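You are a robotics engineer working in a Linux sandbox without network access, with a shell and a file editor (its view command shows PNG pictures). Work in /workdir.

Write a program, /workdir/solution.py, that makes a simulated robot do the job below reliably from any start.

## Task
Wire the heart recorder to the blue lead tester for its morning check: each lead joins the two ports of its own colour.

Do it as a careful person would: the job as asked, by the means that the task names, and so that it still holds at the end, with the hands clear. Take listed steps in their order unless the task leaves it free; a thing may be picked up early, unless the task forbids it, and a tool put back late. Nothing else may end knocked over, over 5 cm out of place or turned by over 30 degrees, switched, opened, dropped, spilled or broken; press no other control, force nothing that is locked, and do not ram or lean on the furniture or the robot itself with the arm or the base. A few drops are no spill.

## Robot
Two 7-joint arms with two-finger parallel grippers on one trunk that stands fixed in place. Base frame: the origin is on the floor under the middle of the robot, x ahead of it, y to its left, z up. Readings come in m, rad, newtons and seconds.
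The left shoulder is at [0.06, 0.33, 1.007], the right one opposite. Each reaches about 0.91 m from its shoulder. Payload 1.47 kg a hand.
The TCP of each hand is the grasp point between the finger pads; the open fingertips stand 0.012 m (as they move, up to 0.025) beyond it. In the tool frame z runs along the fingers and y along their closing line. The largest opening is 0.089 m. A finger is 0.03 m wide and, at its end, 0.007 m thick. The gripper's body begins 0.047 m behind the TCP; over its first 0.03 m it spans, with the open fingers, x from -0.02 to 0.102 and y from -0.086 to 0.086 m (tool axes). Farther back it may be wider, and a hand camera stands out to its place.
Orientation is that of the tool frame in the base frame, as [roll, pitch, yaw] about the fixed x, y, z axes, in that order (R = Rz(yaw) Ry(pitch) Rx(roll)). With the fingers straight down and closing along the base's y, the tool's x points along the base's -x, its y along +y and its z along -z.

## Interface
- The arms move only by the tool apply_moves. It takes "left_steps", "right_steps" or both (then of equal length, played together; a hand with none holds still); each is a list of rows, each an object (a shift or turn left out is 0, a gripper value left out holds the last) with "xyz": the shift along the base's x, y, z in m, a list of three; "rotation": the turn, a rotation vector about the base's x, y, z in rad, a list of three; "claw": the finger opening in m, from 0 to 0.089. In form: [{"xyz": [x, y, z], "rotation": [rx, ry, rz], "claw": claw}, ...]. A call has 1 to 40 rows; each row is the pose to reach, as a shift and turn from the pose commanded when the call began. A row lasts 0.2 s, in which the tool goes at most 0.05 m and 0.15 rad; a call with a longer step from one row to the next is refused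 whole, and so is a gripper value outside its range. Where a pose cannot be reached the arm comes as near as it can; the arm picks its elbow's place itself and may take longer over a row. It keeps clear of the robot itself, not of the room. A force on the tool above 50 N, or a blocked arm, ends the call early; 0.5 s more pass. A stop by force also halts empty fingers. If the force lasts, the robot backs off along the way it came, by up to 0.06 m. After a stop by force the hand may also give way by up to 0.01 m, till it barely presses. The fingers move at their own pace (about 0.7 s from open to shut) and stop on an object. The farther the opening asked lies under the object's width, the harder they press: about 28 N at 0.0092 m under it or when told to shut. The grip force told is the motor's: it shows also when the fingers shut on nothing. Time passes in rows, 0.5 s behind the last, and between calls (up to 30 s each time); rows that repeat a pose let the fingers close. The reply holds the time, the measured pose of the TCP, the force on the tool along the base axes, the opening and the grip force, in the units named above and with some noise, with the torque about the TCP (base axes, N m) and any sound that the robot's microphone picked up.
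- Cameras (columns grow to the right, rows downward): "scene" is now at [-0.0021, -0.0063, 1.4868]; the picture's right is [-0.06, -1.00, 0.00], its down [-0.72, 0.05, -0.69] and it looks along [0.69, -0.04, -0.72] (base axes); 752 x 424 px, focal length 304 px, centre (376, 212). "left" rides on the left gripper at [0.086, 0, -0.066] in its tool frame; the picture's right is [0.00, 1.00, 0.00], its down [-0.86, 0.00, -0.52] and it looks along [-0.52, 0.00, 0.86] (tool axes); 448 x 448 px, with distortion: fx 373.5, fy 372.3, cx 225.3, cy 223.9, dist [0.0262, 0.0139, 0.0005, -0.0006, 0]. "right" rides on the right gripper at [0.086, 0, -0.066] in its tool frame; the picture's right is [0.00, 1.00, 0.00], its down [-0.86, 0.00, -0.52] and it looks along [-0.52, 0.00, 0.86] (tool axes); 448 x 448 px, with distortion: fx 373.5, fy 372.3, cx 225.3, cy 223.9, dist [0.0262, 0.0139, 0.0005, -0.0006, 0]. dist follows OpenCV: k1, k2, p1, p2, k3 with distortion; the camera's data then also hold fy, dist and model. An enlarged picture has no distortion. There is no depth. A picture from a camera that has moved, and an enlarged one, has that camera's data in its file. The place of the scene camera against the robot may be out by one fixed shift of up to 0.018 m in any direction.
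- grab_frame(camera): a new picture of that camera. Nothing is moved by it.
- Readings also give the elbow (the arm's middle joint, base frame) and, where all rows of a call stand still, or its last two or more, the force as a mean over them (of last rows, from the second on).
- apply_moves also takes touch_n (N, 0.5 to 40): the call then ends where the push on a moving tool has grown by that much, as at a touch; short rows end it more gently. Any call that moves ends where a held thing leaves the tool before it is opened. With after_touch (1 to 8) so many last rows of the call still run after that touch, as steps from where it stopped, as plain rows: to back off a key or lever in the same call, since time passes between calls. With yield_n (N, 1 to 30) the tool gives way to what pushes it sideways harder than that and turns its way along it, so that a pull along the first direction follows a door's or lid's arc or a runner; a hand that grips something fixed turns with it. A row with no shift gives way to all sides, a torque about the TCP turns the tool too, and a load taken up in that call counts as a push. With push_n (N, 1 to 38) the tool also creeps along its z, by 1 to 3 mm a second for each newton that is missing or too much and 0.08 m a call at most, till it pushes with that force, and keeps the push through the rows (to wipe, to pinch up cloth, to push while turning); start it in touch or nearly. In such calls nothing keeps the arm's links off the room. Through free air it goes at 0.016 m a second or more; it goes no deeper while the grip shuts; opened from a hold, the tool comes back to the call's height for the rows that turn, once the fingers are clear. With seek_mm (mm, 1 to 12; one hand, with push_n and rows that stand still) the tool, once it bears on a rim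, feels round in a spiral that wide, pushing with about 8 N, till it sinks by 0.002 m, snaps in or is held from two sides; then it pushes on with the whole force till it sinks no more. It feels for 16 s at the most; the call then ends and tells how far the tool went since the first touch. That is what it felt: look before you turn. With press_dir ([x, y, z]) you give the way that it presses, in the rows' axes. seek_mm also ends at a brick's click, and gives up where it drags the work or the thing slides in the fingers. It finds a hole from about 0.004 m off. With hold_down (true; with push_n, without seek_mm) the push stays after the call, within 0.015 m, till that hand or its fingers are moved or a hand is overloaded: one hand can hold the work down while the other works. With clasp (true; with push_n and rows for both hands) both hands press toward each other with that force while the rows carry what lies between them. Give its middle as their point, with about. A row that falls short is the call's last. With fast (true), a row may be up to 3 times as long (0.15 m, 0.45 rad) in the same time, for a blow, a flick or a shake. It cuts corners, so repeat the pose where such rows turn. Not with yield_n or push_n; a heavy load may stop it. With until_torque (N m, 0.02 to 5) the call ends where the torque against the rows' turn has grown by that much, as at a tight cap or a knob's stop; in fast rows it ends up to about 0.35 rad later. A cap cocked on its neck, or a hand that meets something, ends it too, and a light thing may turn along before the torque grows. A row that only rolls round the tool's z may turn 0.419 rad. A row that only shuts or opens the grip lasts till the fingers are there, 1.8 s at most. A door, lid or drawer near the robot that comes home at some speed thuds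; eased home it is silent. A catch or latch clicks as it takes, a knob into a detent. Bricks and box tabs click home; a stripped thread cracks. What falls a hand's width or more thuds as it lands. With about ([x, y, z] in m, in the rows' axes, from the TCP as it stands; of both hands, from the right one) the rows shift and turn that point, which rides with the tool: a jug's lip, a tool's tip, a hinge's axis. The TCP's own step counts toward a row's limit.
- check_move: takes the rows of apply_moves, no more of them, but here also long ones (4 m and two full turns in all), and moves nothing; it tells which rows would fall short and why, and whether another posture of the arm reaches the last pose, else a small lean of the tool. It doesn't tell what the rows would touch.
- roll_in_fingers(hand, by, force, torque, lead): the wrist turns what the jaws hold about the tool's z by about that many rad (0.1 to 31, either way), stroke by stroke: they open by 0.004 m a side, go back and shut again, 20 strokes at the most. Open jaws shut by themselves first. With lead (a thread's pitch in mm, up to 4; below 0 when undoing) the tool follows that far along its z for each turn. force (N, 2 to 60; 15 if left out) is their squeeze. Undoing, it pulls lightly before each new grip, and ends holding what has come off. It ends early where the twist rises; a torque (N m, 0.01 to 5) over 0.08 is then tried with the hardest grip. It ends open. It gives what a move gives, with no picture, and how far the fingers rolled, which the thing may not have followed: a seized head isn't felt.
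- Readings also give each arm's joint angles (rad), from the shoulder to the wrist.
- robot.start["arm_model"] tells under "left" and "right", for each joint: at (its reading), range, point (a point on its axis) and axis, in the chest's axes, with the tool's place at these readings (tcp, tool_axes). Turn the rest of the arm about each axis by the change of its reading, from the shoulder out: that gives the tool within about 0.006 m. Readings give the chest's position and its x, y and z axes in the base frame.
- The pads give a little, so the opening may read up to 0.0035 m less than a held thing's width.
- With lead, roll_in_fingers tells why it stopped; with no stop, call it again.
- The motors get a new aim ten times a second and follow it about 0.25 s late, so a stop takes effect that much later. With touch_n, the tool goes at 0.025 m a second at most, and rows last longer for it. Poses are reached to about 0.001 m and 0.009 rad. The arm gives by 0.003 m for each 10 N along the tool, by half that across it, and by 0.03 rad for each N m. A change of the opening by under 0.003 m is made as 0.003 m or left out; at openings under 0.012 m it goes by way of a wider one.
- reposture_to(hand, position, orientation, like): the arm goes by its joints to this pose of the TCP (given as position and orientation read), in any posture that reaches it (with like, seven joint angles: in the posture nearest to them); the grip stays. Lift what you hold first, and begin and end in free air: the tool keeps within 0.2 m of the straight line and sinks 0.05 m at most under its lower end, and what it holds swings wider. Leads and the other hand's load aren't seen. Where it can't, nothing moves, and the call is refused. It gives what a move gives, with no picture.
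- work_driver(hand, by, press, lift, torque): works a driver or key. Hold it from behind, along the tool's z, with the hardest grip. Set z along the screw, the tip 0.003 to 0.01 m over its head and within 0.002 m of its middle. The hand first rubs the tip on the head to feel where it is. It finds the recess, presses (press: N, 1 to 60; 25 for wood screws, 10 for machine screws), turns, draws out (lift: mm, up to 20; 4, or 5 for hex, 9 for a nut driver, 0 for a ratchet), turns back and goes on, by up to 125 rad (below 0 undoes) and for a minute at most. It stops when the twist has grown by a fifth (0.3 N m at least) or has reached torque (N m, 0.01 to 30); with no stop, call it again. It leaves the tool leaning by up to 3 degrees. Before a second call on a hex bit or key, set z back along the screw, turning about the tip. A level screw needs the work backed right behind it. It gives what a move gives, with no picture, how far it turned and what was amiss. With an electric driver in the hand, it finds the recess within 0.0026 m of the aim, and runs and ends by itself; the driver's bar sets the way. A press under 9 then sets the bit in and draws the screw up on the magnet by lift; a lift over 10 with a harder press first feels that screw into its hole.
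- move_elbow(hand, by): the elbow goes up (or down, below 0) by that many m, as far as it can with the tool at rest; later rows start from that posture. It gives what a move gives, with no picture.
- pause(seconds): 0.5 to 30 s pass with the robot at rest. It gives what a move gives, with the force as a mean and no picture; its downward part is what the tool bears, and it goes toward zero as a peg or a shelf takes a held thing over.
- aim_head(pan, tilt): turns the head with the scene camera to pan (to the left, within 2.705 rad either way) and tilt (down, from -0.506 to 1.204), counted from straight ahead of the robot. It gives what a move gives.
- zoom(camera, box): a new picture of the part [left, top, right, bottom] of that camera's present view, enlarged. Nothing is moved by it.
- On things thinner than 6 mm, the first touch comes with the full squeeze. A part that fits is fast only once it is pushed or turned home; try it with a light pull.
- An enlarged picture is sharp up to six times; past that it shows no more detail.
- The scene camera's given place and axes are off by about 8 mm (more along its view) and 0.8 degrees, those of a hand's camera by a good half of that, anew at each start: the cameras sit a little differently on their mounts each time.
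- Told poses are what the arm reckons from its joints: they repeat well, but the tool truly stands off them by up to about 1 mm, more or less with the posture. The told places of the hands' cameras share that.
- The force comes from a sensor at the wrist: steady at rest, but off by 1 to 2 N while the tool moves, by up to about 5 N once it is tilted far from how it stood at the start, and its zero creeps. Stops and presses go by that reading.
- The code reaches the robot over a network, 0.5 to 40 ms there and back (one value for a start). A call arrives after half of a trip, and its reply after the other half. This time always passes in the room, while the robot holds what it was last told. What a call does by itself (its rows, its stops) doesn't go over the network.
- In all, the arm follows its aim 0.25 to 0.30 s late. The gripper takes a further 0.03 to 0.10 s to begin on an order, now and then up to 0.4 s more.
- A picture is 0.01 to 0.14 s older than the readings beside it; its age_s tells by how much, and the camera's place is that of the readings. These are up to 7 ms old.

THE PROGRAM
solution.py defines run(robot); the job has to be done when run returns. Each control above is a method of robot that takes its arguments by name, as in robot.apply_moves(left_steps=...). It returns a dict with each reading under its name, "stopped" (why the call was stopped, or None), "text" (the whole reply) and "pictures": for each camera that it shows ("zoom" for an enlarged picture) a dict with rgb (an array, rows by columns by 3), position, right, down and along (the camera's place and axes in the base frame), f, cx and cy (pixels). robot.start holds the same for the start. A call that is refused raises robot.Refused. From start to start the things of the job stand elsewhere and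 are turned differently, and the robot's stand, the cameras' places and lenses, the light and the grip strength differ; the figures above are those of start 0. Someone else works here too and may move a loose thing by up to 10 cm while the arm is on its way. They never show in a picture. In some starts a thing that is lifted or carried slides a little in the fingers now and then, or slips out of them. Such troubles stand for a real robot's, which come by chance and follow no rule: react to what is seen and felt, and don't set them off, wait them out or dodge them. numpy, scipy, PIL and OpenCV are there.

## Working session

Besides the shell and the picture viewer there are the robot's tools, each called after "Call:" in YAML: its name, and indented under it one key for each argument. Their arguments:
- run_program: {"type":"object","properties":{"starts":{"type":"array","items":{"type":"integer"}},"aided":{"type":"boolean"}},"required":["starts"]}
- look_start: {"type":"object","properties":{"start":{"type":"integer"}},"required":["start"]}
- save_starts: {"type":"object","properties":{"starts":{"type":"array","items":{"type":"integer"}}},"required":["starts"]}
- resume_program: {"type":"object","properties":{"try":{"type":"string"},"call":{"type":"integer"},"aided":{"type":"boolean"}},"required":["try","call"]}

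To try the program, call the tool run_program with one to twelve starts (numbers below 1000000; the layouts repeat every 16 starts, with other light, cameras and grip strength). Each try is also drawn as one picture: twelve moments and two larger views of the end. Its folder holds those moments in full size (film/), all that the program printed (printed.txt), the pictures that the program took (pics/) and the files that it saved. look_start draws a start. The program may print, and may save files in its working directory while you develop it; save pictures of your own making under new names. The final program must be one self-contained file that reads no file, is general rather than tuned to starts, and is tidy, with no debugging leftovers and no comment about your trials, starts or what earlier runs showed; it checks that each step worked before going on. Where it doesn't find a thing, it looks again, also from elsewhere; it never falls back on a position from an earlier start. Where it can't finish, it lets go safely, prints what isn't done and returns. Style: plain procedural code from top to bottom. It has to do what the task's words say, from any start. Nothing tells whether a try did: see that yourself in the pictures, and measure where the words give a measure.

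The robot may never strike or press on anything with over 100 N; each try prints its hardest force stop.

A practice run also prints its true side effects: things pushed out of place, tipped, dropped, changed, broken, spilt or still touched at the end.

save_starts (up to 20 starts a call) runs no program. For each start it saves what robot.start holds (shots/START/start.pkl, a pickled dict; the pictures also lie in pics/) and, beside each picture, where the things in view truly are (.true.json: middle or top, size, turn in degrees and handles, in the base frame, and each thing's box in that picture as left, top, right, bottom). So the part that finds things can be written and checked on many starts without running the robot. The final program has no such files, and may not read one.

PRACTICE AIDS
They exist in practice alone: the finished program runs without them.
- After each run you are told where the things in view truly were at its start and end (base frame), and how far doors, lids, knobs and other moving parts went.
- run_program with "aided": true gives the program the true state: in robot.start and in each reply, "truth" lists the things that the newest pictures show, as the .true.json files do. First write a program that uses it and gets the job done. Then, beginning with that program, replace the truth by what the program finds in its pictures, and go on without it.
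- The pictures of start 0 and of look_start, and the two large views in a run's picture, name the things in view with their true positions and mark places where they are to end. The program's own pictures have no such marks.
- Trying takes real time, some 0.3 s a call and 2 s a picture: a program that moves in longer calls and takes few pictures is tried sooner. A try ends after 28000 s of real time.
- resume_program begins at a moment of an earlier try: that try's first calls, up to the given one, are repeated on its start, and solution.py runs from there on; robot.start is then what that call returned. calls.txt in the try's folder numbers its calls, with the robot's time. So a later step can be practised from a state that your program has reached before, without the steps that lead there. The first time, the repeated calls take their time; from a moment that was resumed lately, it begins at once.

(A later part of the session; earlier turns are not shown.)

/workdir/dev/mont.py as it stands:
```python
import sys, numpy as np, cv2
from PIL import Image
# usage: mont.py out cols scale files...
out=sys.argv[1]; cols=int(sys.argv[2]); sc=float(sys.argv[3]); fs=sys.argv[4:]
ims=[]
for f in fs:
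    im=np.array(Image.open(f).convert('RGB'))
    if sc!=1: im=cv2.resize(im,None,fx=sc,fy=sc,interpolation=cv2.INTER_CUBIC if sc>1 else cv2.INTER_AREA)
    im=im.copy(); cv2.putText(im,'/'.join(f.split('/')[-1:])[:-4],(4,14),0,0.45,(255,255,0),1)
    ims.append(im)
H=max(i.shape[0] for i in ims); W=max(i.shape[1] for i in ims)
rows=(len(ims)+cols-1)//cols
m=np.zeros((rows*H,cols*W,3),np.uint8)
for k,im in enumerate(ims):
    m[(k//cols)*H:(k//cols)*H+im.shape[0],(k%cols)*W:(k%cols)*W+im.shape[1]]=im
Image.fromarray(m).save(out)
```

View /workdir/dev/a.png

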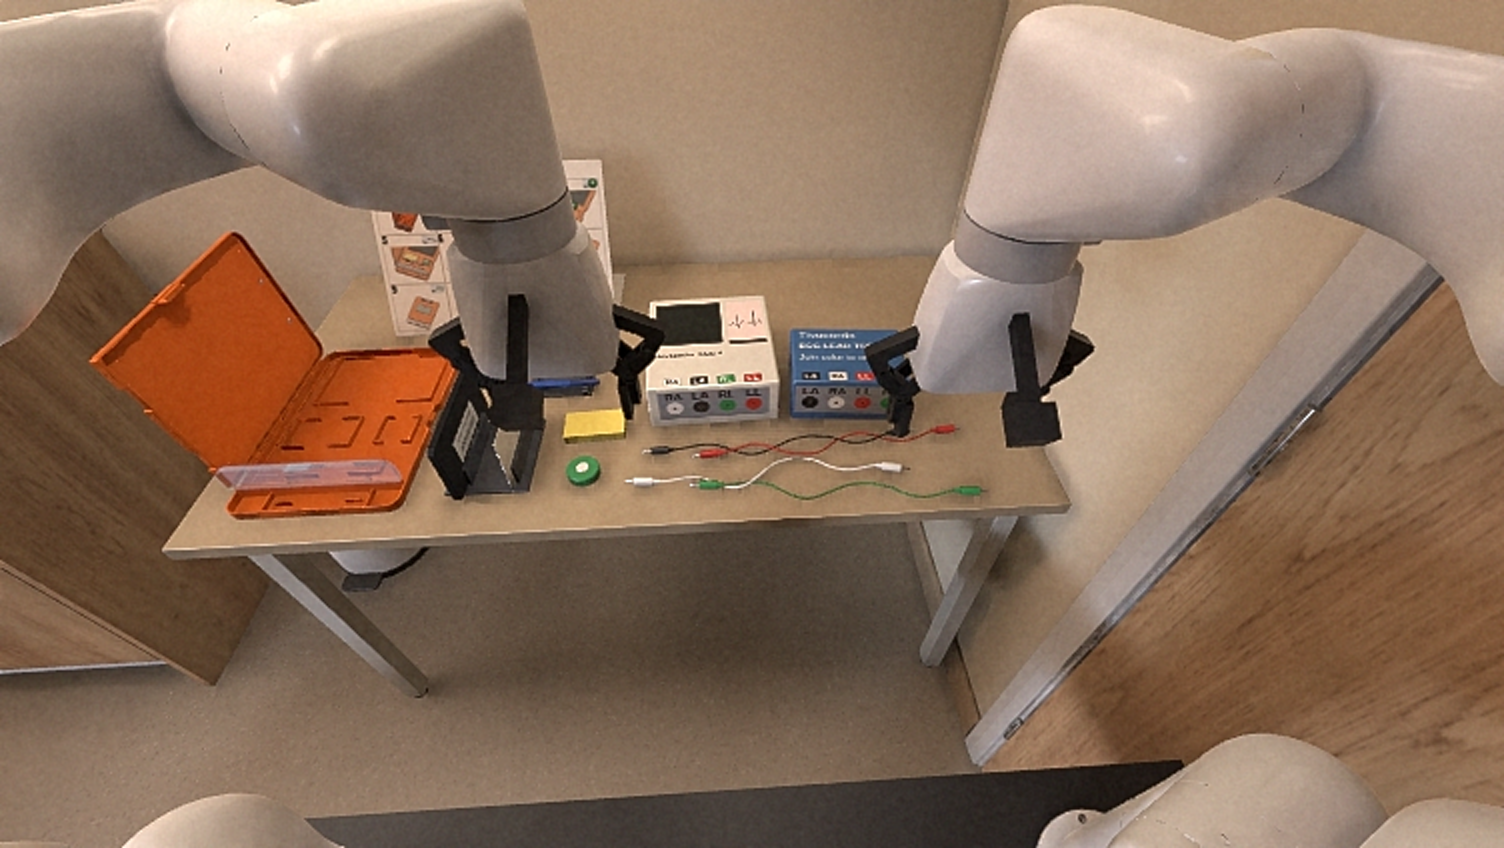

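```bash
cd /workdir; cat > dev/exp_common.py <<'E'
import numpy as np, time, pickle
from scipy.spatial.transform import Rotation as Rot
DOWN = np.array([[-1.,0,0],[0,1,0],[0,0,-1]])
Z=np.array([0,0,1.])
def rx(a): return Rot.from_euler('x',a,degrees=True).as_matrix()
def ry(a): return Rot.from_euler('y',a,degrees=True).as_matrix()
def rz(a): return Rot.from_euler('z',a,degrees=True).as_matrix()
def lean(yaw,th,roll=0):
    t=np.radians(th)
    z=np.array([np.sin(t),0,-np.cos(t)]); x=np.array([np.cos(t),0,np.sin(t)])
    return rz(yaw)@rx(roll)@np.array([x,np.cross(z,x),z]).T
S={}
def init(robot):
    S['robot']=robot; S['r']=robot.start
    for h in ('left','right'): S[h]=pose(h)
def pose(h):
    r=S['r']
    return np.array(r[h+'_position']), Rot.from_euler('xyz',r[h+'_orientation']).as_matrix()
def show(h,tag=''):
    r=S['r']
    print(tag,h,'t',r['time_s'],'p',r[h+'_position'],'o',r[h+'_orientation'],'F',r[h+'_force'],r.get(h+'_mean force'),'T',r[h+'_ft_torque'],'gap',r[h+'_finger_gap'],r[h+'_gripper_force'],'el',r[h+'_elbow'],'q',r[h+'_joint angles'],'stop',r['stopped'])
    extra=[l for l in r['text'].split('\n') if not l.startswith(('left_','right_','time_s','chest','head'))]
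    if extra: print('    ',extra)
def move(h,p,R,claw=None,step=0.04,hold=0,**kw):
    p0,R0=pose(h)
    d=np.array(p)-p0; w=Rot.from_matrix(R@R0.T).as_rotvec()
    n=int(max(1,np.ceil(np.linalg.norm(d)/step),np.ceil(np.linalg.norm(w)/0.14)))
    rows=[{'xyz':list(d*min(1,(i+1)/n)),'rotation':list(w*min(1,(i+1)/n))} for i in range(n+hold)]
    if claw is not None:
        for r in rows: r['claw']=claw
    S['r']=S['robot'].apply_moves(**{h+'_steps':rows},**kw)
    show(h,'move '+str(np.round(p,4)))
    return S['r']
def rel(h,d,n=1,claw=None,hold=0,**kw):
    d=np.array(d,float)
    rows=[{'xyz':list(d*min(1,(i+1)/n))} for i in range(n+hold)]
    if claw is not None:
        for r in rows: r['claw']=claw
    S['r']=S['robot'].apply_moves(**{h+'_steps':rows},**kw)
    show(h,'rel '+str(np.round(d,4)))
    return S['r']
def look_pose(cam,target,up=Z):
    # tool pose such that the hand camera sits at cam and looks at target
    a=np.array(target,float)-cam; a/=np.linalg.norm(a)
    r=np.cross(a,up); r/=np.linalg.norm(r); d=np.cross(a,r)
    C=np.array([[0,1,0],[-0.855,0,-0.5187],[-0.5187,0,0.855]]).T
    R=np.array([r,d,a]).T@C.T
    return np.array(cam)-R@np.array([0.086,0,-0.066]),R
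def zoom_at(cam,X,half):
    rb=S['robot']
    h=cam
    p,R=pose(h); c=p+R@np.array([0.086,0,-0.066])
    C=R@np.array([[0,1,0],[-0.855,0,-0.5187],[-0.5187,0,0.855]]).T
    q=(np.array(X)-c)@C
    u,v=225.3+373.5*q[0]/q[2],223.9+372.3*q[1]/q[2]
    u=min(max(u,half),448-half); v=min(max(v,half),448-half)
    return rb.zoom(camera=cam,box=[int(u-half),int(v-half),int(u+half),int(v+half)])
def truth(r,name):
    return [t for t in r.get('truth',[]) if name in t['name']]
E
cat > dev/e1.py <<'E'
def run(robot):
    init(robot)
    p,R=look_pose(np.array([0.33,0.2,0.95]),[0.58,0.12,0.78],up=-Z)
    move('left',p,R)
    move('right',[0.48,-0.15,1.0],rz(-90)@DOWN,claw=0.03)
    move('right',[0.52,-0.1,0.95],lean(0,30))
    robot.grab_frame(camera='right')
    move('right',[0.576,0.14,0.85],lean(89,40))
    robot.grab_frame(camera='right')
    robot.grab_frame(camera='left')
    robot.grab_frame(camera='scene')
    move('right',[0.576,0.125,0.79],lean(89,40),hold=2)
    robot.grab_frame(camera='right')
    zoom_at('left',[0.576,0.125,0.78],80)
    rel('right',[0,0,0],claw=0.012,hold=4)
    zoom_at('left',[0.576,0.125,0.78],80)
    robot.grab_frame(camera='right')
E
cat dev/exp_common.py dev/e1.py > solution.py
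```

```text
(no output)
```

Call:
run_program:
  starts: [0]
  aided: true

```text
start 0: the program ran to its end; ended at 14 s after 14 calls; force stops 0; side effects: none; picture: runs/003_start0/film.png
truly, at the start (base frame, m): green lead middle [0.546, -0.152, 0.742]; green plug middle [0.564, 0.042, 0.746], turned -119.0 degrees; green plug middle [0.529, -0.347, 0.746], turned 0.0 degrees; white lead middle [0.585, -0.051, 0.743]; white plug middle [0.576, 0.14, 0.746], turned -2.0 degrees; white plug middle [0.581, -0.242, 0.746], turned -10.0 degrees; red lead middle [0.638, -0.152, 0.743]; red plug middle [0.624, 0.041, 0.746], turned -4.0 degrees; red plug middle [0.654, -0.345, 0.746], turned 76.0 degrees; black lead middle [0.642, -0.077, 0.743]; black plug middle [0.637, 0.119, 0.746], turned 14.0 degrees; black plug middle [0.654, -0.272, 0.746], turned -23.0 degrees; round tape measure middle [0.6, 0.23, 0.749], turned -90.0 degrees
truly, at the end (base frame, m): green lead middle [0.546, -0.152, 0.742]; green plug middle [0.564, 0.042, 0.746], turned -119.0 degrees; green plug middle [0.529, -0.347, 0.746], turned 0.0 degrees; white lead middle [0.585, -0.051, 0.743]; white plug middle [0.576, 0.14, 0.746], turned -2.0 degrees; white plug middle [0.581, -0.242, 0.746], turned -10.0 degrees; red lead middle [0.638, -0.152, 0.743]; red plug middle [0.624, 0.041, 0.746], turned -4.0 degrees; red plug middle [0.654, -0.345, 0.746], turned 76.0 degrees; black lead middle [0.642, -0.077, 0.743]; black plug middle [0.637, 0.119, 0.746], turned 14.0 degrees; black plug middle [0.654, -0.272, 0.746], turned -23.0 degrees; round tape measure middle [0.6, 0.23, 0.749], turned -90.0 degrees; thick memo pad middle [0.695, 0.223, 0.748],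 turned -87.0 degrees; desk file holder middle [0.645, 0.37, 0.76], turned -90.0 degrees; heart recorder middle [0.815, 0.031, 0.783], turned -88.0 degrees
move [0.4311 0.1676 0.9281] left t 1.8 p [0.4307, 0.1682, 0.9281] o [3.14, 0.443, 2.833] F [-0.1, -0.1, -0.2] None T [0.02, -0.02, 0.01] gap 0.089 0.1 el [0.017, 0.407, 1.2911] q [0.812, -0.454, -0.429, 2.723, -0.529, 0.44, -2.632] stop None
     ["left joints allow a turn about the tool's z of: [0.873, -6.283]"]
move [ 0.48 -0.15  1.  ] right t 4.8 p [0.4804, -0.1498, 1.0007] o [3.14, 0.003, 1.567] F [-0.3, -0.1, -0.1] None T [0.0, -0.04, 0.01] gap 0.0304 0.0 el [0.0901, -0.313, 1.3029] q [0.216, -0.063, 0.185, 2.012, 0.007, 1.19, -1.168] stop None
     ["right joints allow a turn about the tool's z of: [4.189, -1.745]"]
move [ 0.52 -0.1   0.95] right t 7.7 p [0.5201, -0.0995, 0.9488] o [-3.137, -0.531, 0.002] F [0.5, -0.2, -0.4] None T [0.03, 0.03, 0.02] gap 0.0304 0.1 el [0.0809, -0.3058, 1.3031] q [0.035, -0.086, 0.468, 2.356, -0.51, 0.436, 0.927] stop None
     ["right joints allow a turn about the tool's z of: [3.316, -4.014]"]
move [0.576 0.14  0.85 ] right t 10.9 p [0.576, 0.1396, 0.8499] o [3.135, -0.691, 1.559] F [0.4, 0.0, -0.3] None T [0.03, 0.03, 0.02] gap 0.0304 0.0 el [0.3301, -0.3272, 1.1321] q [-0.155, 1.038, 1.019, 1.623, -0.445, 0.48, -0.803] stop None
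     ["right joints allow a turn about the tool's z of: [4.712, -2.618]"]
move [0.576 0.125 0.79 ] right t 12.3 p [0.5749, 0.1248, 0.7907] o [-3.14, -0.7, 1.553] F [0.1, 0.2, -0.3] [0.06, 0.19, -0.13] T [0.01, -0.01, 0.01] gap 0.0304 0.0 el [0.3419, -0.3351, 1.1021] q [-0.171, 1.141, 0.977, 1.651, -0.503, 0.394, -0.836] stop None
     ["right joints allow a turn about the tool's z of: [4.887, -2.618]"]
rel [0. 0. 0.] right t 14.1 p [0.5753, 0.1248, 0.7908] o [-3.14, -0.7, 1.553] F [0.0, 0.0, 0.0] [-0.09, 0.11, 0.04] T [0.01, 0.0, 0.0] gap 0.0115 0.1 el [0.3419, -0.3351, 1.1021] q [-0.171, 1.141, 0.977, 1.649, -0.503, 0.396, -0.838] stop None
     ["right joints allow a turn about the tool's z of: [4.887, -2.618]"]
```

```bash
cd /workdir; P=runs/003_start0/pics; ls $P | grep png; python3 dev/mont.py dev/a.png 3 1 $(ls $P/*.png | grep -v 000_ | grep -v scene)
```

```text
000_left.png
000_right.png
000_scene.png
005_right.png
007_right.png
008_left.png
009_scene.png
011_right.png
012_zoom.png
014_zoom.png
015_right.png
```

View /workdir/dev/a.png

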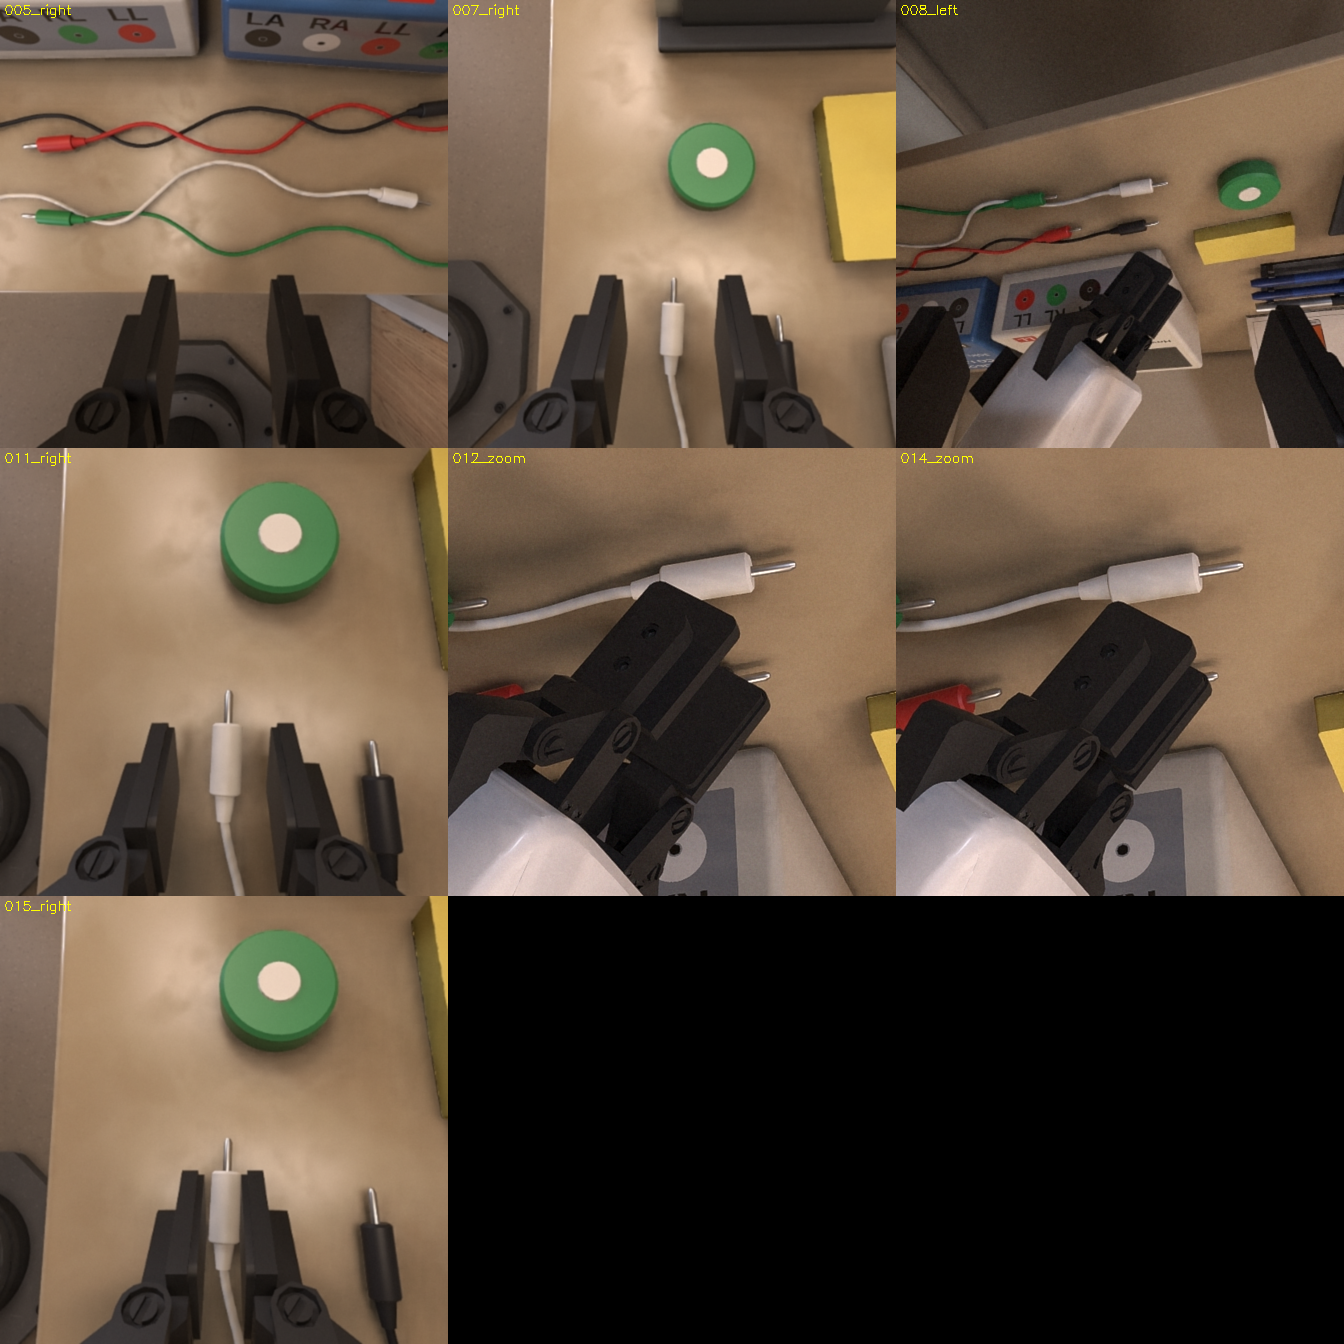

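```bash
cd /workdir; cat runs/003_start0/calls.txt; cat > dev/e2.py <<'E'
def run(robot):
    init(robot)
    move('right',[0.576,0.1224,0.776],lean(89,40),hold=2)
    rel('right',[0,0,-0.015],n=8,touch_n=3)
    rel('right',[0,0,0.001],hold=2)
    zoom_at('right',[0.576,0.145,0.746],80)
    rel('right',[0,0,0],claw=0.0,hold=3)
    pg,Rg=pose('right')
    r=zoom_at('right',[0.576,0.145,0.746],80); print(truth(r,'white plug'))
    rel('right',[0,0,0.05],n=3)
    r=zoom_at('right',[0.576,0.145,0.796],80); print(truth(r,'white plug'))
    zoom_at('left',[0.576,0.145,0.796],60)
    tip=Rg.T@(np.array([0.5765,0.166,0.746])-pg)
    print('tip',tip)
    R=lean(2,40)
    hole=np.array([0.693,0.0895,0.782])
    a=rz(2)@np.array([1,0,0])
    move('right',hole-0.02*a-R@tip,R,hold=2)
    p,Rl=look_pose(np.array([0.56,0.3,0.93]),hole,up=-Z)
    p=p+[0,0,0.03]
    move('right',hole-0.004*a-R@tip,R,hold=2)
    r=robot.grab_frame(camera='right'); print(truth(r,'white plug'),truth(r,'recorder'))
    zoom_at('right',hole,70)
    zoom_at('left',hole,45)
    robot.grab_frame(camera='scene')
    rel('right',0.022*a,n=22,touch_n=4)
    r=zoom_at('right',hole,70);print(truth(r,'white plug'),truth(r,'recorder'))
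    zoom_at('left',hole,45)
E
cat dev/exp_common.py dev/e2.py > solution.py
```

```text
1 1.8 s apply_moves
2 4.8 s apply_moves
3 7.7 s apply_moves
4 7.7 s grab_frame
5 10.9 s apply_moves
6 10.9 s grab_frame
7 10.9 s grab_frame
8 10.9 s grab_frame
9 12.3 s apply_moves
10 12.3 s grab_frame
11 12.3 s zoom
12 14.1 s apply_moves
13 14.1 s zoom
14 14.1 s grab_frame
```

Call:
resume_program:
  try: "003_start0"
  call: 9
  aided: true

```text
start 0: the program ran to its end; ended at 26 s after 18 calls; force stops 0; side effects: w white lead a is still touched; picture: runs/004_start0/film.png
truly, at the start (base frame, m): green lead middle [0.546, -0.152, 0.742]; green plug middle [0.564, 0.042, 0.746], turned -119.0 degrees; green plug middle [0.529, -0.347, 0.746], turned 0.0 degrees; white lead middle [0.585, -0.051, 0.743]; white plug middle [0.576, 0.14, 0.746], turned -2.0 degrees; white plug middle [0.581, -0.242, 0.746], turned -10.0 degrees; red lead middle [0.638, -0.152, 0.743]; red plug middle [0.624, 0.041, 0.746], turned -4.0 degrees; red plug middle [0.654, -0.345, 0.746], turned 76.0 degrees; black lead middle [0.642, -0.077, 0.743]; black plug middle [0.637, 0.119, 0.746], turned 14.0 degrees; black plug middle [0.654, -0.272, 0.746], turned -23.0 degrees; round tape measure middle [0.6, 0.23, 0.749], turned -90.0 degrees
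truly, at the end (base frame, m): green lead middle [0.549, -0.149, 0.742]; green plug middle [0.552, 0.047, 0.747], turned -130.0 degrees; white lead middle [0.585, -0.049, 0.752]; white plug middle [0.667, 0.088, 0.782], turned -84.0 degrees; red lead middle [0.638, -0.152, 0.743]; red plug middle [0.624, 0.041, 0.746], turned -3.0 degrees; black lead middle [0.642, -0.077, 0.743]; black plug middle [0.637, 0.119, 0.746], turned 14.0 degrees; thick memo pad middle [0.695, 0.223, 0.748], turned -87.0 degrees; round tape measure middle [0.6, 0.23, 0.749], turned -90.0 degrees; heart recorder middle [0.815, 0.031, 0.783], turned -88.0 degrees; rounds card middle [0.645, 0.328, 0.797], turned 180.0 degrees; chart marker middle [0.791, 0.295, 0.758], turned -90.0 degrees; chart marker middle [0.835, 0.295, 0.758], turned -90.0 degrees; pen rest middle [0.835, 0.295, 0.748], turned -90.0 degrees; desk file holder middle [0.645, 0.37, 0.76], turned -90.0 degrees
-0.199, 1.091, 1.012, 1.663, -0.476, 0.436, -0.831] stop None
     ["right joints allow a turn about the tool's z of: [4.712, -2.618]"]
[{'name': 'white plug', 'centre': [0.577, 0.14, 0.796], 'size': [0.012, 0.012, 0.052], 'yaw': -1.0, 'tilt': 90, 'foot_top_z': [0.789, 0.803]}, {'name': 'white plug', 'centre': [0.58, -0.241, 0.746], 'size': [0.012, 0.012, 0.052], 'yaw': 167.0, 'tilt': 90, 'foot_top_z': [0.74, 0.753]}]
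tip [ 0.01794912 -0.00040208  0.04636731]
move [0.6295 0.0869 0.806 ] right t 22.4 p [0.6296, 0.0876, 0.806] o [3.138, -0.694, 0.032] F [0.1, 0.3, -0.4] [0.39, -0.05, -0.43] T [-0.02, -0.01, -0.04] gap 0.0125 28.1 el [0.1578, -0.0871, 1.148] q [1.325, 0.942, -0.744, 1.695, 0.187, 0.197, 0.763] stop None
     ["right joints allow a turn about the tool's z of: [1.047, -4.712]"]
move [0.6455 0.0874 0.806 ] right t 23.6 p [0.6451, 0.087, 0.8062] o [-3.136, -0.702, 0.033] F [0.1, 0.2, -0.4] [0.33, 0.18, -0.34] T [-0.03, 0.0, -0.02] gap 0.0125 27.7 el [0.17, -0.0891, 1.1431] q [1.272, 0.96, -0.719, 1.646, 0.185, 0.194, 0.742] stop None
     ["right joints allow a turn about the tool's z of: [1.396, -4.712]"]
[{'name': 'white plug', 'centre': [0.663, 0.088, 0.783], 'size': [0.012, 0.012, 0.052], 'yaw': -86.0, 'tilt': 90, 'foot_top_z': [0.776, 0.789]}, {'name': 'white plug', 'centre': [0.58, -0.242, 0.746], 'size': [0.012, 0.012, 0.052], 'yaw': 168.0, 'tilt': 90, 'foot_top_z': [0.739, 0.753]}] [{'name': 'heart recorder', 'centre': [0.815, 0.031, 0.783], 'size': [0.21, 0.24, 0.085], 'yaw': -88.0, 'tilt': 0, 'foot_top_z': [0.74, 0.825]}]
rel [0.022  0.0008 0.    ] right t 25.8 p [0.6496, 0.087, 0.8055] o [-3.136, -0.702, 0.033] F [-0.8, 0.5, 0.0] None T [-0.04, -0.02, -0.04] gap 0.0125 28.4 el [0.1739, -0.09, 1.1411] q [1.258, 0.967, -0.712, 1.628, 0.185, 0.199, 0.738] stop stopped in row 8 (right hand): the force on the tool changed by as much as was asked; the commanded pose now lies on the row's line, as far along as the tool got
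     ["right joints allow a turn about the tool's z of: [1.396, -4.538]", "stopped in row 8 (right hand): the force on the tool changed by as much as was asked; the commanded pose now lies on the row's line, as far along as the tool got"]
[{'name': 'white plug', 'centre': [0.667, 0.088, 0.782], 'size': [0.012, 0.012, 0.052], 'yaw': -84.0, 'tilt': 90, 'foot_top_z': [0.775, 0.788]}] [{'name': 'heart recorder', 'centre': [0.815, 0.031, 0.783], 'size': [0.21, 0.24, 0.085], 'yaw': -88.0, 'tilt': 0, 'foot_top_z': [0.74, 0.825]}]
```

```bash
cd /workdir; cut -c1-420 runs/004_start0/printed.txt | grep -v "joints allow" | head -12;  P=runs/004_start0/pics; ls $P | grep png; python3 dev/mont.py dev/a.png 3 1 $(ls $P/*.png | grep -v 000_ | grep -v scene)
```

```text
move [0.576  0.1224 0.776 ] right t 13.4 p [0.5768, 0.1223, 0.7758] o [-3.14, -0.7, 1.552] F [-0.1, 0.2, -0.2] [0.0, 0.11, -0.08] T [-0.01, -0.01, -0.01] gap 0.0304 0.0 el [0.345, -0.334, 1.094] q [-0.166, 1.168, 0.962, 1.642, -0.51, 0.379, -0.852] stop None
rel [ 0.     0.    -0.015] right t 15.2 p [0.5773, 0.1224, 0.7687] o [-3.14, -0.7, 1.553] F [0.2, 0.1, 0.4] None T [0.0, 0.01, 0.02] gap 0.0304 0.2 el [0.346, -0.3331, 1.0901] q [-0.159, 1.18, 0.953, 1.635, -0.511, 0.372, -0.857] stop stopped in row 6 (right hand): the force on the tool changed by as much as was asked; the commanded pose now lies on the row's line, as far along as the tool got
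rel [0.    0.    0.001] right t 16.3 p [0.5761, 0.1224, 0.7699] o [-3.14, -0.7, 1.553] F [0.2, 0.3, -0.2] [0.13, 0.21, -0.2] T [0.0, 0.01, 0.02] gap 0.0304 0.0 el [0.3449, -0.3332, 1.091] q [-0.161, 1.176, 0.953, 1.641, -0.511, 0.37, -0.855] stop None
rel [0. 0. 0.] right t 18.1 p [0.5762, 0.1224, 0.7699] o [-3.14, -0.7, 1.553] F [0.0, 0.4, 0.0] [0.11, 0.25, -0.22] T [-0.03, 0.0, 0.0] gap 0.0125 28.2 el [0.3449, -0.3332, 1.091] q [-0.161, 1.176, 0.953, 1.641, -0.511, 0.37, -0.855] stop None
[{'name': 'white plug', 'centre': [0.577, 0.14, 0.746], 'size': [0.012, 0.012, 0.052], 'yaw': -1.0, 'tilt': 90, 'foot_top_z': [0.74, 0.753]}, {'name': 'white plug', 'centre': [0.581, -0.242, 0.746], 'size': [0.012, 0.012, 0.052], 'yaw': -10.0, 'tilt': 90, 'foot_top_z': [0.74, 0.753]}]
rel [0.   0.   0.05] right t 19.2 p [0.5768, 0.122, 0.8197] o [-3.14, -0.7, 1.553] F [0.1, 0.1, -0.5] None T [0.0, 0.01, 0.01] gap 0.0125 27.6 el [0.336, -0.3399, 1.118] q [-0.199, 1.091, 1.012, 1.663, -0.476, 0.436, -0.831] stop None
[{'name': 'white plug', 'centre': [0.577, 0.14, 0.796], 'size': [0.012, 0.012, 0.052], 'yaw': -1.0, 'tilt': 90, 'foot_top_z': [0.789, 0.803]}, {'name': 'white plug', 'centre': [0.58, -0.241, 0.746], 'size': [0.012, 0.012, 0.052], 'yaw': 167.0, 'tilt': 90, 'foot_top_z': [0.74, 0.753]}]
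tip [ 0.01794912 -0.00040208  0.04636731]
move [0.6295 0.0869 0.806 ] right t 22.4 p [0.6296, 0.0876, 0.806] o [3.138, -0.694, 0.032] F [0.1, 0.3, -0.4] [0.39, -0.05, -0.43] T [-0.02, -0.01, -0.04] gap 0.0125 28.1 el [0.1578, -0.0871, 1.148] q [1.325, 0.942, -0.744, 1.695, 0.187, 0.197, 0.763] stop None
move [0.6455 0.0874 0.806 ] right t 23.6 p [0.6451, 0.087, 0.8062] o [-3.136, -0.702, 0.033] F [0.1, 0.2, -0.4] [0.33, 0.18, -0.34] T [-0.03, 0.0, -0.02] gap 0.0125 27.7 el [0.17, -0.0891, 1.1431] q [1.272, 0.96, -0.719, 1.646, 0.185, 0.194, 0.742] stop None
[{'name': 'white plug', 'centre': [0.663, 0.088, 0.783], 'size': [0.012, 0.012, 0.052], 'yaw': -86.0, 'tilt': 90, 'foot_top_z': [0.776, 0.789]}, {'name': 'white plug', 'centre': [0.58, -0.242, 0.746], 'size': [0.012, 0.012, 0.052], 'yaw': 168.0, 'tilt': 90, 'foot_top_z': [0.739, 0.753]}] [{'name': 'heart recorder', 'centre': [0.815, 0.031, 0.783], 'size': [0.21, 0.24, 0.085], 'yaw': -88.0, 'tilt': 0, 'foot_top_z': [0
rel [0.022  0.0008 0.    ] right t 25.8 p [0.6496, 0.087, 0.8055] o [-3.136, -0.702, 0.033] F [-0.8, 0.5, 0.0] None T [-0.04, -0.02, -0.04] gap 0.0125 28.4 el [0.1739, -0.09, 1.1411] q [1.258, 0.967, -0.712, 1.628, 0.185, 0.199, 0.738] stop stopped in row 8 (right hand): the force on the tool changed by as much as was asked; the commanded pose now lies on the row's line, as far along as the tool got
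016_zoom.png
018_zoom.png
021_zoom.png
022_zoom.png
025_right.png
026_zoom.png
027_zoom.png
028_scene.png
030_zoom.png
031_zoom.png
```

View /workdir/dev/a.png

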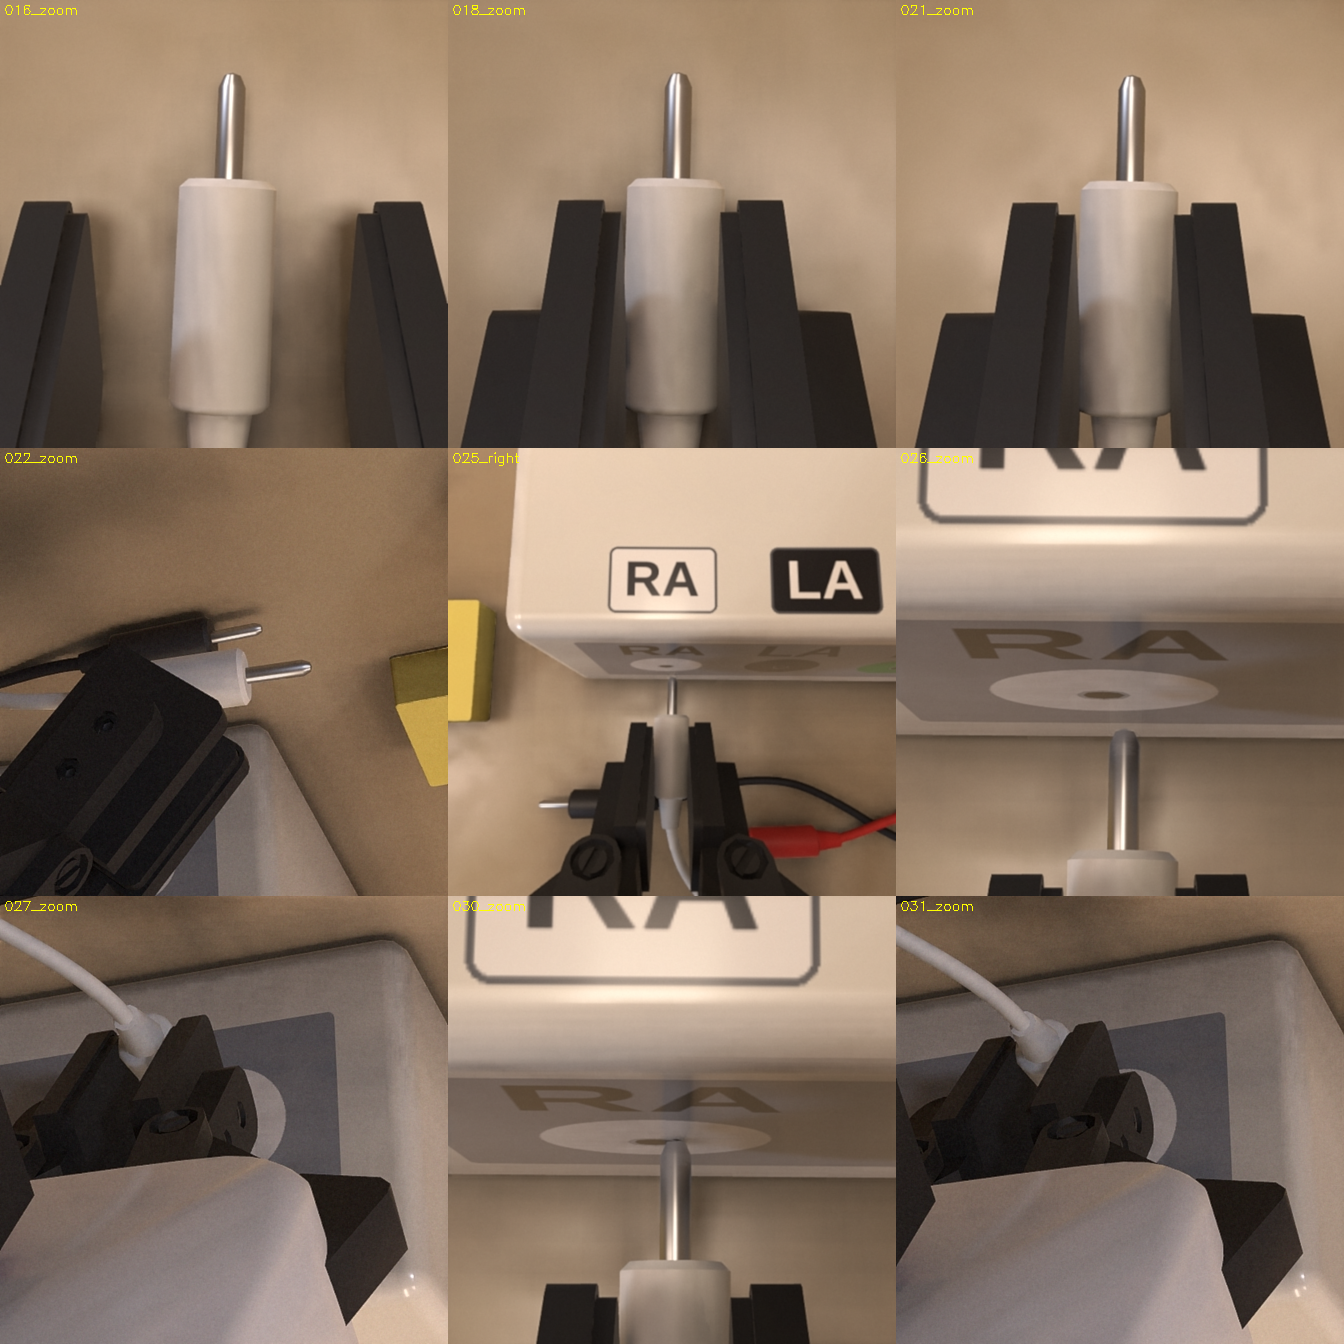

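```bash
cd /workdir; cat runs/004_start0/calls.txt | tail -12; cat > dev/e3.py <<'E'
def run(robot):
    init(robot)
    a=rz(2)@np.array([1,0,0])
    hole=np.array([0.693,0.0895,0.782])
    rel('right',-0.003*a,hold=1)
    rel('right',[0,0.0025,0],hold=2)
    zoom_at('right',hole,60)
    for i in range(12):
        r=rel('right',0.002*a,n=1,hold=2)
        if i%4==3:
            r=zoom_at('right',hole,60); print([(t['name'],t['centre'],t['yaw'],t['tilt']) for t in truth(r,'white plug')+truth(r,'recorder')])
        if np.linalg.norm(S['r']['right_force'])>35: break
E
cat dev/exp_common.py dev/e3.py > solution.py; sed -i "s/('left_','right_','time_s','chest','head')/('left','right','time_s','chest','head')/; s/,'el',r\[h+'_elbow'\],'q',r\[h+'_joint angles'\]//" solution.py
```

```text
16 19.2 s apply_moves
17 19.2 s zoom
18 19.3 s zoom
19 22.4 s apply_moves
20 23.6 s apply_moves
21 23.6 s grab_frame
22 23.6 s zoom
23 23.6 s zoom
24 23.6 s grab_frame
25 25.8 s apply_moves
26 25.8 s zoom
27 25.8 s zoom
```

Call:
resume_program:
  try: "004_start0"
  call: 25
  aided: true

```text
start 0: the program ran to its end; ended at 42 s after 18 calls; force stops 0; side effects: w white lead a is still touched; picture: runs/005_start0/film.png
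truly, at the start (base frame, m): green lead middle [0.546, -0.152, 0.742]; green plug middle [0.564, 0.042, 0.746], turned -119.0 degrees; green plug middle [0.529, -0.347, 0.746], turned 0.0 degrees; white lead middle [0.585, -0.051, 0.743]; white plug middle [0.576, 0.14, 0.746], turned -2.0 degrees; white plug middle [0.581, -0.242, 0.746], turned -10.0 degrees; red lead middle [0.638, -0.152, 0.743]; red plug middle [0.624, 0.041, 0.746], turned -4.0 degrees; red plug middle [0.654, -0.345, 0.746], turned 76.0 degrees; black lead middle [0.642, -0.077, 0.743]; black plug middle [0.637, 0.119, 0.746], turned 14.0 degrees; black plug middle [0.654, -0.272, 0.746], turned -23.0 degrees; round tape measure middle [0.6, 0.23, 0.749], turned -90.0 degrees
truly, at the end (base frame, m): green lead middle [0.55, -0.148, 0.742]; green plug middle [0.555, 0.047, 0.747], turned -154.0 degrees; white lead middle [0.588, -0.047, 0.751]; white plug middle [0.676, 0.091, 0.781], turned -61.0 degrees; red lead middle [0.638, -0.152, 0.743]; red plug middle [0.624, 0.041, 0.746], turned -3.0 degrees; black lead middle [0.642, -0.077, 0.743]; black plug middle [0.637, 0.119, 0.746], turned 14.0 degrees; thick memo pad middle [0.695, 0.223, 0.748], turned -87.0 degrees; round tape measure middle [0.6, 0.23, 0.749], turned -90.0 degrees; heart recorder middle [0.815, 0.031, 0.783], turned -88.0 degrees; chart marker middle [0.791, 0.295, 0.758], turned -90.0 degrees; chart marker middle [0.835, 0.295, 0.758], turned -90.0 degrees; pen rest middle [0.835, 0.295, 0.748], turned -90.0 degrees; desk file holder middle [0.645, 0.37, 0.76], turned -90.0 degrees; exam penlight middle [0.879, 0.295, 0.759], turned -90.0 degrees
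0, -0.02] gap 0.0125 28.0 stop None
rel [0.002  0.0001 0.    ] right t 30.2 p [0.6508, 0.0899, 0.8062] o [-3.136, -0.7, 0.033] F [-0.3, 0.0, -0.8] [-0.17, 0.13, -0.48] T [-0.03, -0.02, -0.03] gap 0.0125 28.2 stop None
rel [0.002  0.0001 0.    ] right t 31.4 p [0.6523, 0.0897, 0.806] o [-3.136, -0.7, 0.033] F [-1.5, -0.5, -0.5] [-1.49, -0.5, -0.4] T [-0.06, 0.07, -0.06] gap 0.0125 28.0 stop None
rel [0.002  0.0001 0.    ] right t 32.6 p [0.653, 0.0897, 0.8058] o [-3.137, -0.698, 0.033] F [-3.4, -0.8, 0.1] [-3.42, -0.71, 0.22] T [-0.07, 0.07, -0.08] gap 0.0125 28.1 stop None
[('white plug', [0.671, 0.09, 0.782], -93.0, 90), ('white plug', [0.579, -0.241, 0.746], 170.0, 90), ('heart recorder', [0.815, 0.031, 0.783], -88.0, 0)]
rel [0.002  0.0001 0.    ] right t 33.7 p [0.654, 0.0901, 0.806] o [-3.14, -0.696, 0.033] F [-5.9, -1.9, 1.3] [-5.9, -2.12, 1.1] T [-0.12, 0.09, -0.16] gap 0.0125 28.1 stop None
rel [0.002  0.0001 0.    ] right t 34.9 p [0.6569, 0.0901, 0.8061] o [-3.14, -0.696, 0.031] F [-4.8, -2.3, 0.6] [-4.66, -2.15, 0.53] T [-0.09, 0.09, -0.12] gap 0.0125 28.1 stop None
rel [0.002  0.0001 0.    ] right t 36.1 p [0.6576, 0.0902, 0.8059] o [-3.14, -0.695, 0.031] F [-7.9, -3.5, 1.5] [-7.83, -3.52, 1.45] T [-0.12, 0.14, -0.16] gap 0.0125 28.0 stop None
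rel [0.002  0.0001 0.    ] right t 37.2 p [0.6581, 0.0906, 0.8049] o [-3.141, -0.691, 0.033] F [-9.8, -3.8, 1.4] [-9.78, -3.84, 1.48] T [-0.13, 0.19, -0.16] gap 0.0125 27.9 stop None
[('white plug', [0.675, 0.091, 0.781], -72.0, 91), ('white plug', [0.579, -0.241, 0.746], 171.0, 90), ('heart recorder', [0.815, 0.031, 0.783], -88.0, 0)]
rel [0.002  0.0001 0.    ] right t 38.4 p [0.6583, 0.0906, 0.8048] o [-3.14, -0.688, 0.033] F [-12.3, -4.1, 1.7] [-12.23, -3.89, 1.92] T [-0.1, 0.23, -0.13] gap 0.0125 27.8 stop None
rel [0.002  0.0001 0.    ] right t 39.6 p [0.6586, 0.0909, 0.8045] o [3.14, -0.682, 0.035] F [-17.0, -5.8, 3.4] [-17.04, -5.96, 3.43] T [-0.18, 0.37, -0.18] gap 0.0125 27.9 stop None
rel [0.002  0.0001 0.    ] right t 40.7 p [0.6593, 0.0911, 0.8043] o [3.138, -0.677, 0.035] F [-20.4, -6.6, 3.3] [-20.38, -6.58, 3.23] T [-0.18, 0.46, -0.2] gap 0.0125 28.0 stop None
rel [0.002  0.0001 0.    ] right t 41.9 p [0.661, 0.091, 0.8037] o [3.138, -0.677, 0.033] F [-20.9, -7.0, 3.3] [-20.76, -6.81, 3.15] T [-0.16, 0.45, -0.22] gap 0.0125 27.3 stop None
[('white plug', [0.676, 0.091, 0.781], -61.0, 93), ('white plug', [0.579, -0.241, 0.746], 171.0, 90), ('heart recorder', [0.815, 0.031, 0.783], -88.0, 0)]
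```

```bash
cd /workdir; head -6 runs/005_start0/printed.txt | cut -c1-300; P=runs/005_start0/pics; python3 dev/mont.py dev/a.png 4 0.8 $(ls $P/*.png | grep -v 000_ | grep -v scene)
```

```text
rel [-0.003  -0.0001 -0.    ] right t 26.7 p [0.6467, 0.0868, 0.8065] o [-3.136, -0.701, 0.033] F [0.2, 0.3, -0.5] None T [-0.03, -0.02, -0.04] gap 0.0125 27.6 stop None
rel [0.     0.0025 0.    ] right t 27.9 p [0.6468, 0.0893, 0.8062] o [-3.136, -0.701, 0.033] F [0.6, 0.2, -0.4] [0.28, 0.15, -0.41] T [-0.02, 0.05, -0.02] gap 0.0125 27.5 stop None
rel [0.002  0.0001 0.    ] right t 29.1 p [0.6487, 0.0892, 0.8062] o [-3.136, -0.701, 0.033] F [0.1, 0.2, -0.3] [0.05, 0.36, -0.3] T [-0.03, 0.0, -0.02] gap 0.0125 28.0 stop None
rel [0.002  0.0001 0.    ] right t 30.2 p [0.6508, 0.0899, 0.8062] o [-3.136, -0.7, 0.033] F [-0.3, 0.0, -0.8] [-0.17, 0.13, -0.48] T [-0.03, -0.02, -0.03] gap 0.0125 28.2 stop None
rel [0.002  0.0001 0.    ] right t 31.4 p [0.6523, 0.0897, 0.806] o [-3.136, -0.7, 0.033] F [-1.5, -0.5, -0.5] [-1.49, -0.5, -0.4] T [-0.06, 0.07, -0.06] gap 0.0125 28.0 stop None
rel [0.002  0.0001 0.    ] right t 32.6 p [0.653, 0.0897, 0.8058] o [-3.137, -0.698, 0.033] F [-3.4, -0.8, 0.1] [-3.42, -0.71, 0.22] T [-0.07, 0.07, -0.08] gap 0.0125 28.1 stop None
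```

View /workdir/dev/a.png

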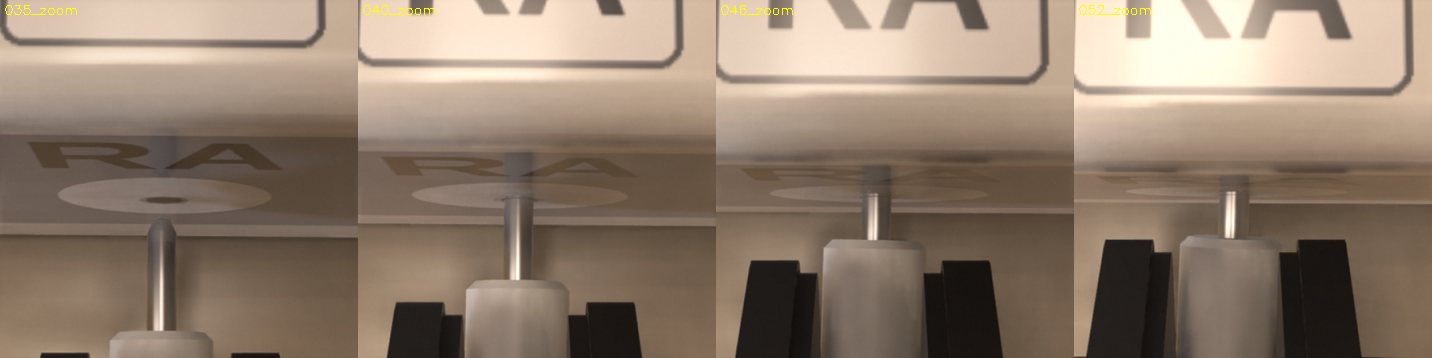

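```bash
cd /workdir; sed -i "s/('left_','right_','time_s','chest','head')/('left_','right_','left joints','right joints','time_s','chest','head')/; s/'el',r\[h+'_elbow'\],'q',r\[h+'_joint angles'\],/*(('el',r[h+'_elbow'],'q',r[h+'_joint angles']) if S.get('q') else ()),/" dev/exp_common.py; cat >> dev/exp_common.py <<'E'
def tr(r,*names):
    print('   TRUTH',[(t['name'],t['centre'],t.get('yaw'),t.get('tilt')) for t in r.get('truth',[]) if any(n in t['name'] for n in names)])
E
cat > dev/e4.py <<'E'
def run(robot):
    init(robot)
    a=rz(2)@np.array([1,0,0])
    hole=np.array([0.693,0.0895,0.782])
    rel('right',0.002*a,hold=1)
    rel('right',[0,0,0],n=5,push_n=30,seek_mm=3,press_dir=list(a))
    print(S['r']['text'])
    r=zoom_at('right',hole,60); tr(r,'white plug','recorder')
    rel('right',[0,0,0],n=3)
    rel('right',[0,0,0],n=3,claw=0.025)
    r=zoom_at('right',hole,60); tr(r,'white plug','recorder')
    rel('right',[-0.03,0,0.04],n=3)
    r=zoom_at('right',hole,100); tr(r,'white plug','recorder')
    r=zoom_at('left',hole,45)
E
cat dev/exp_common.py dev/e4.py > solution.py
```

```text
(no output)
```

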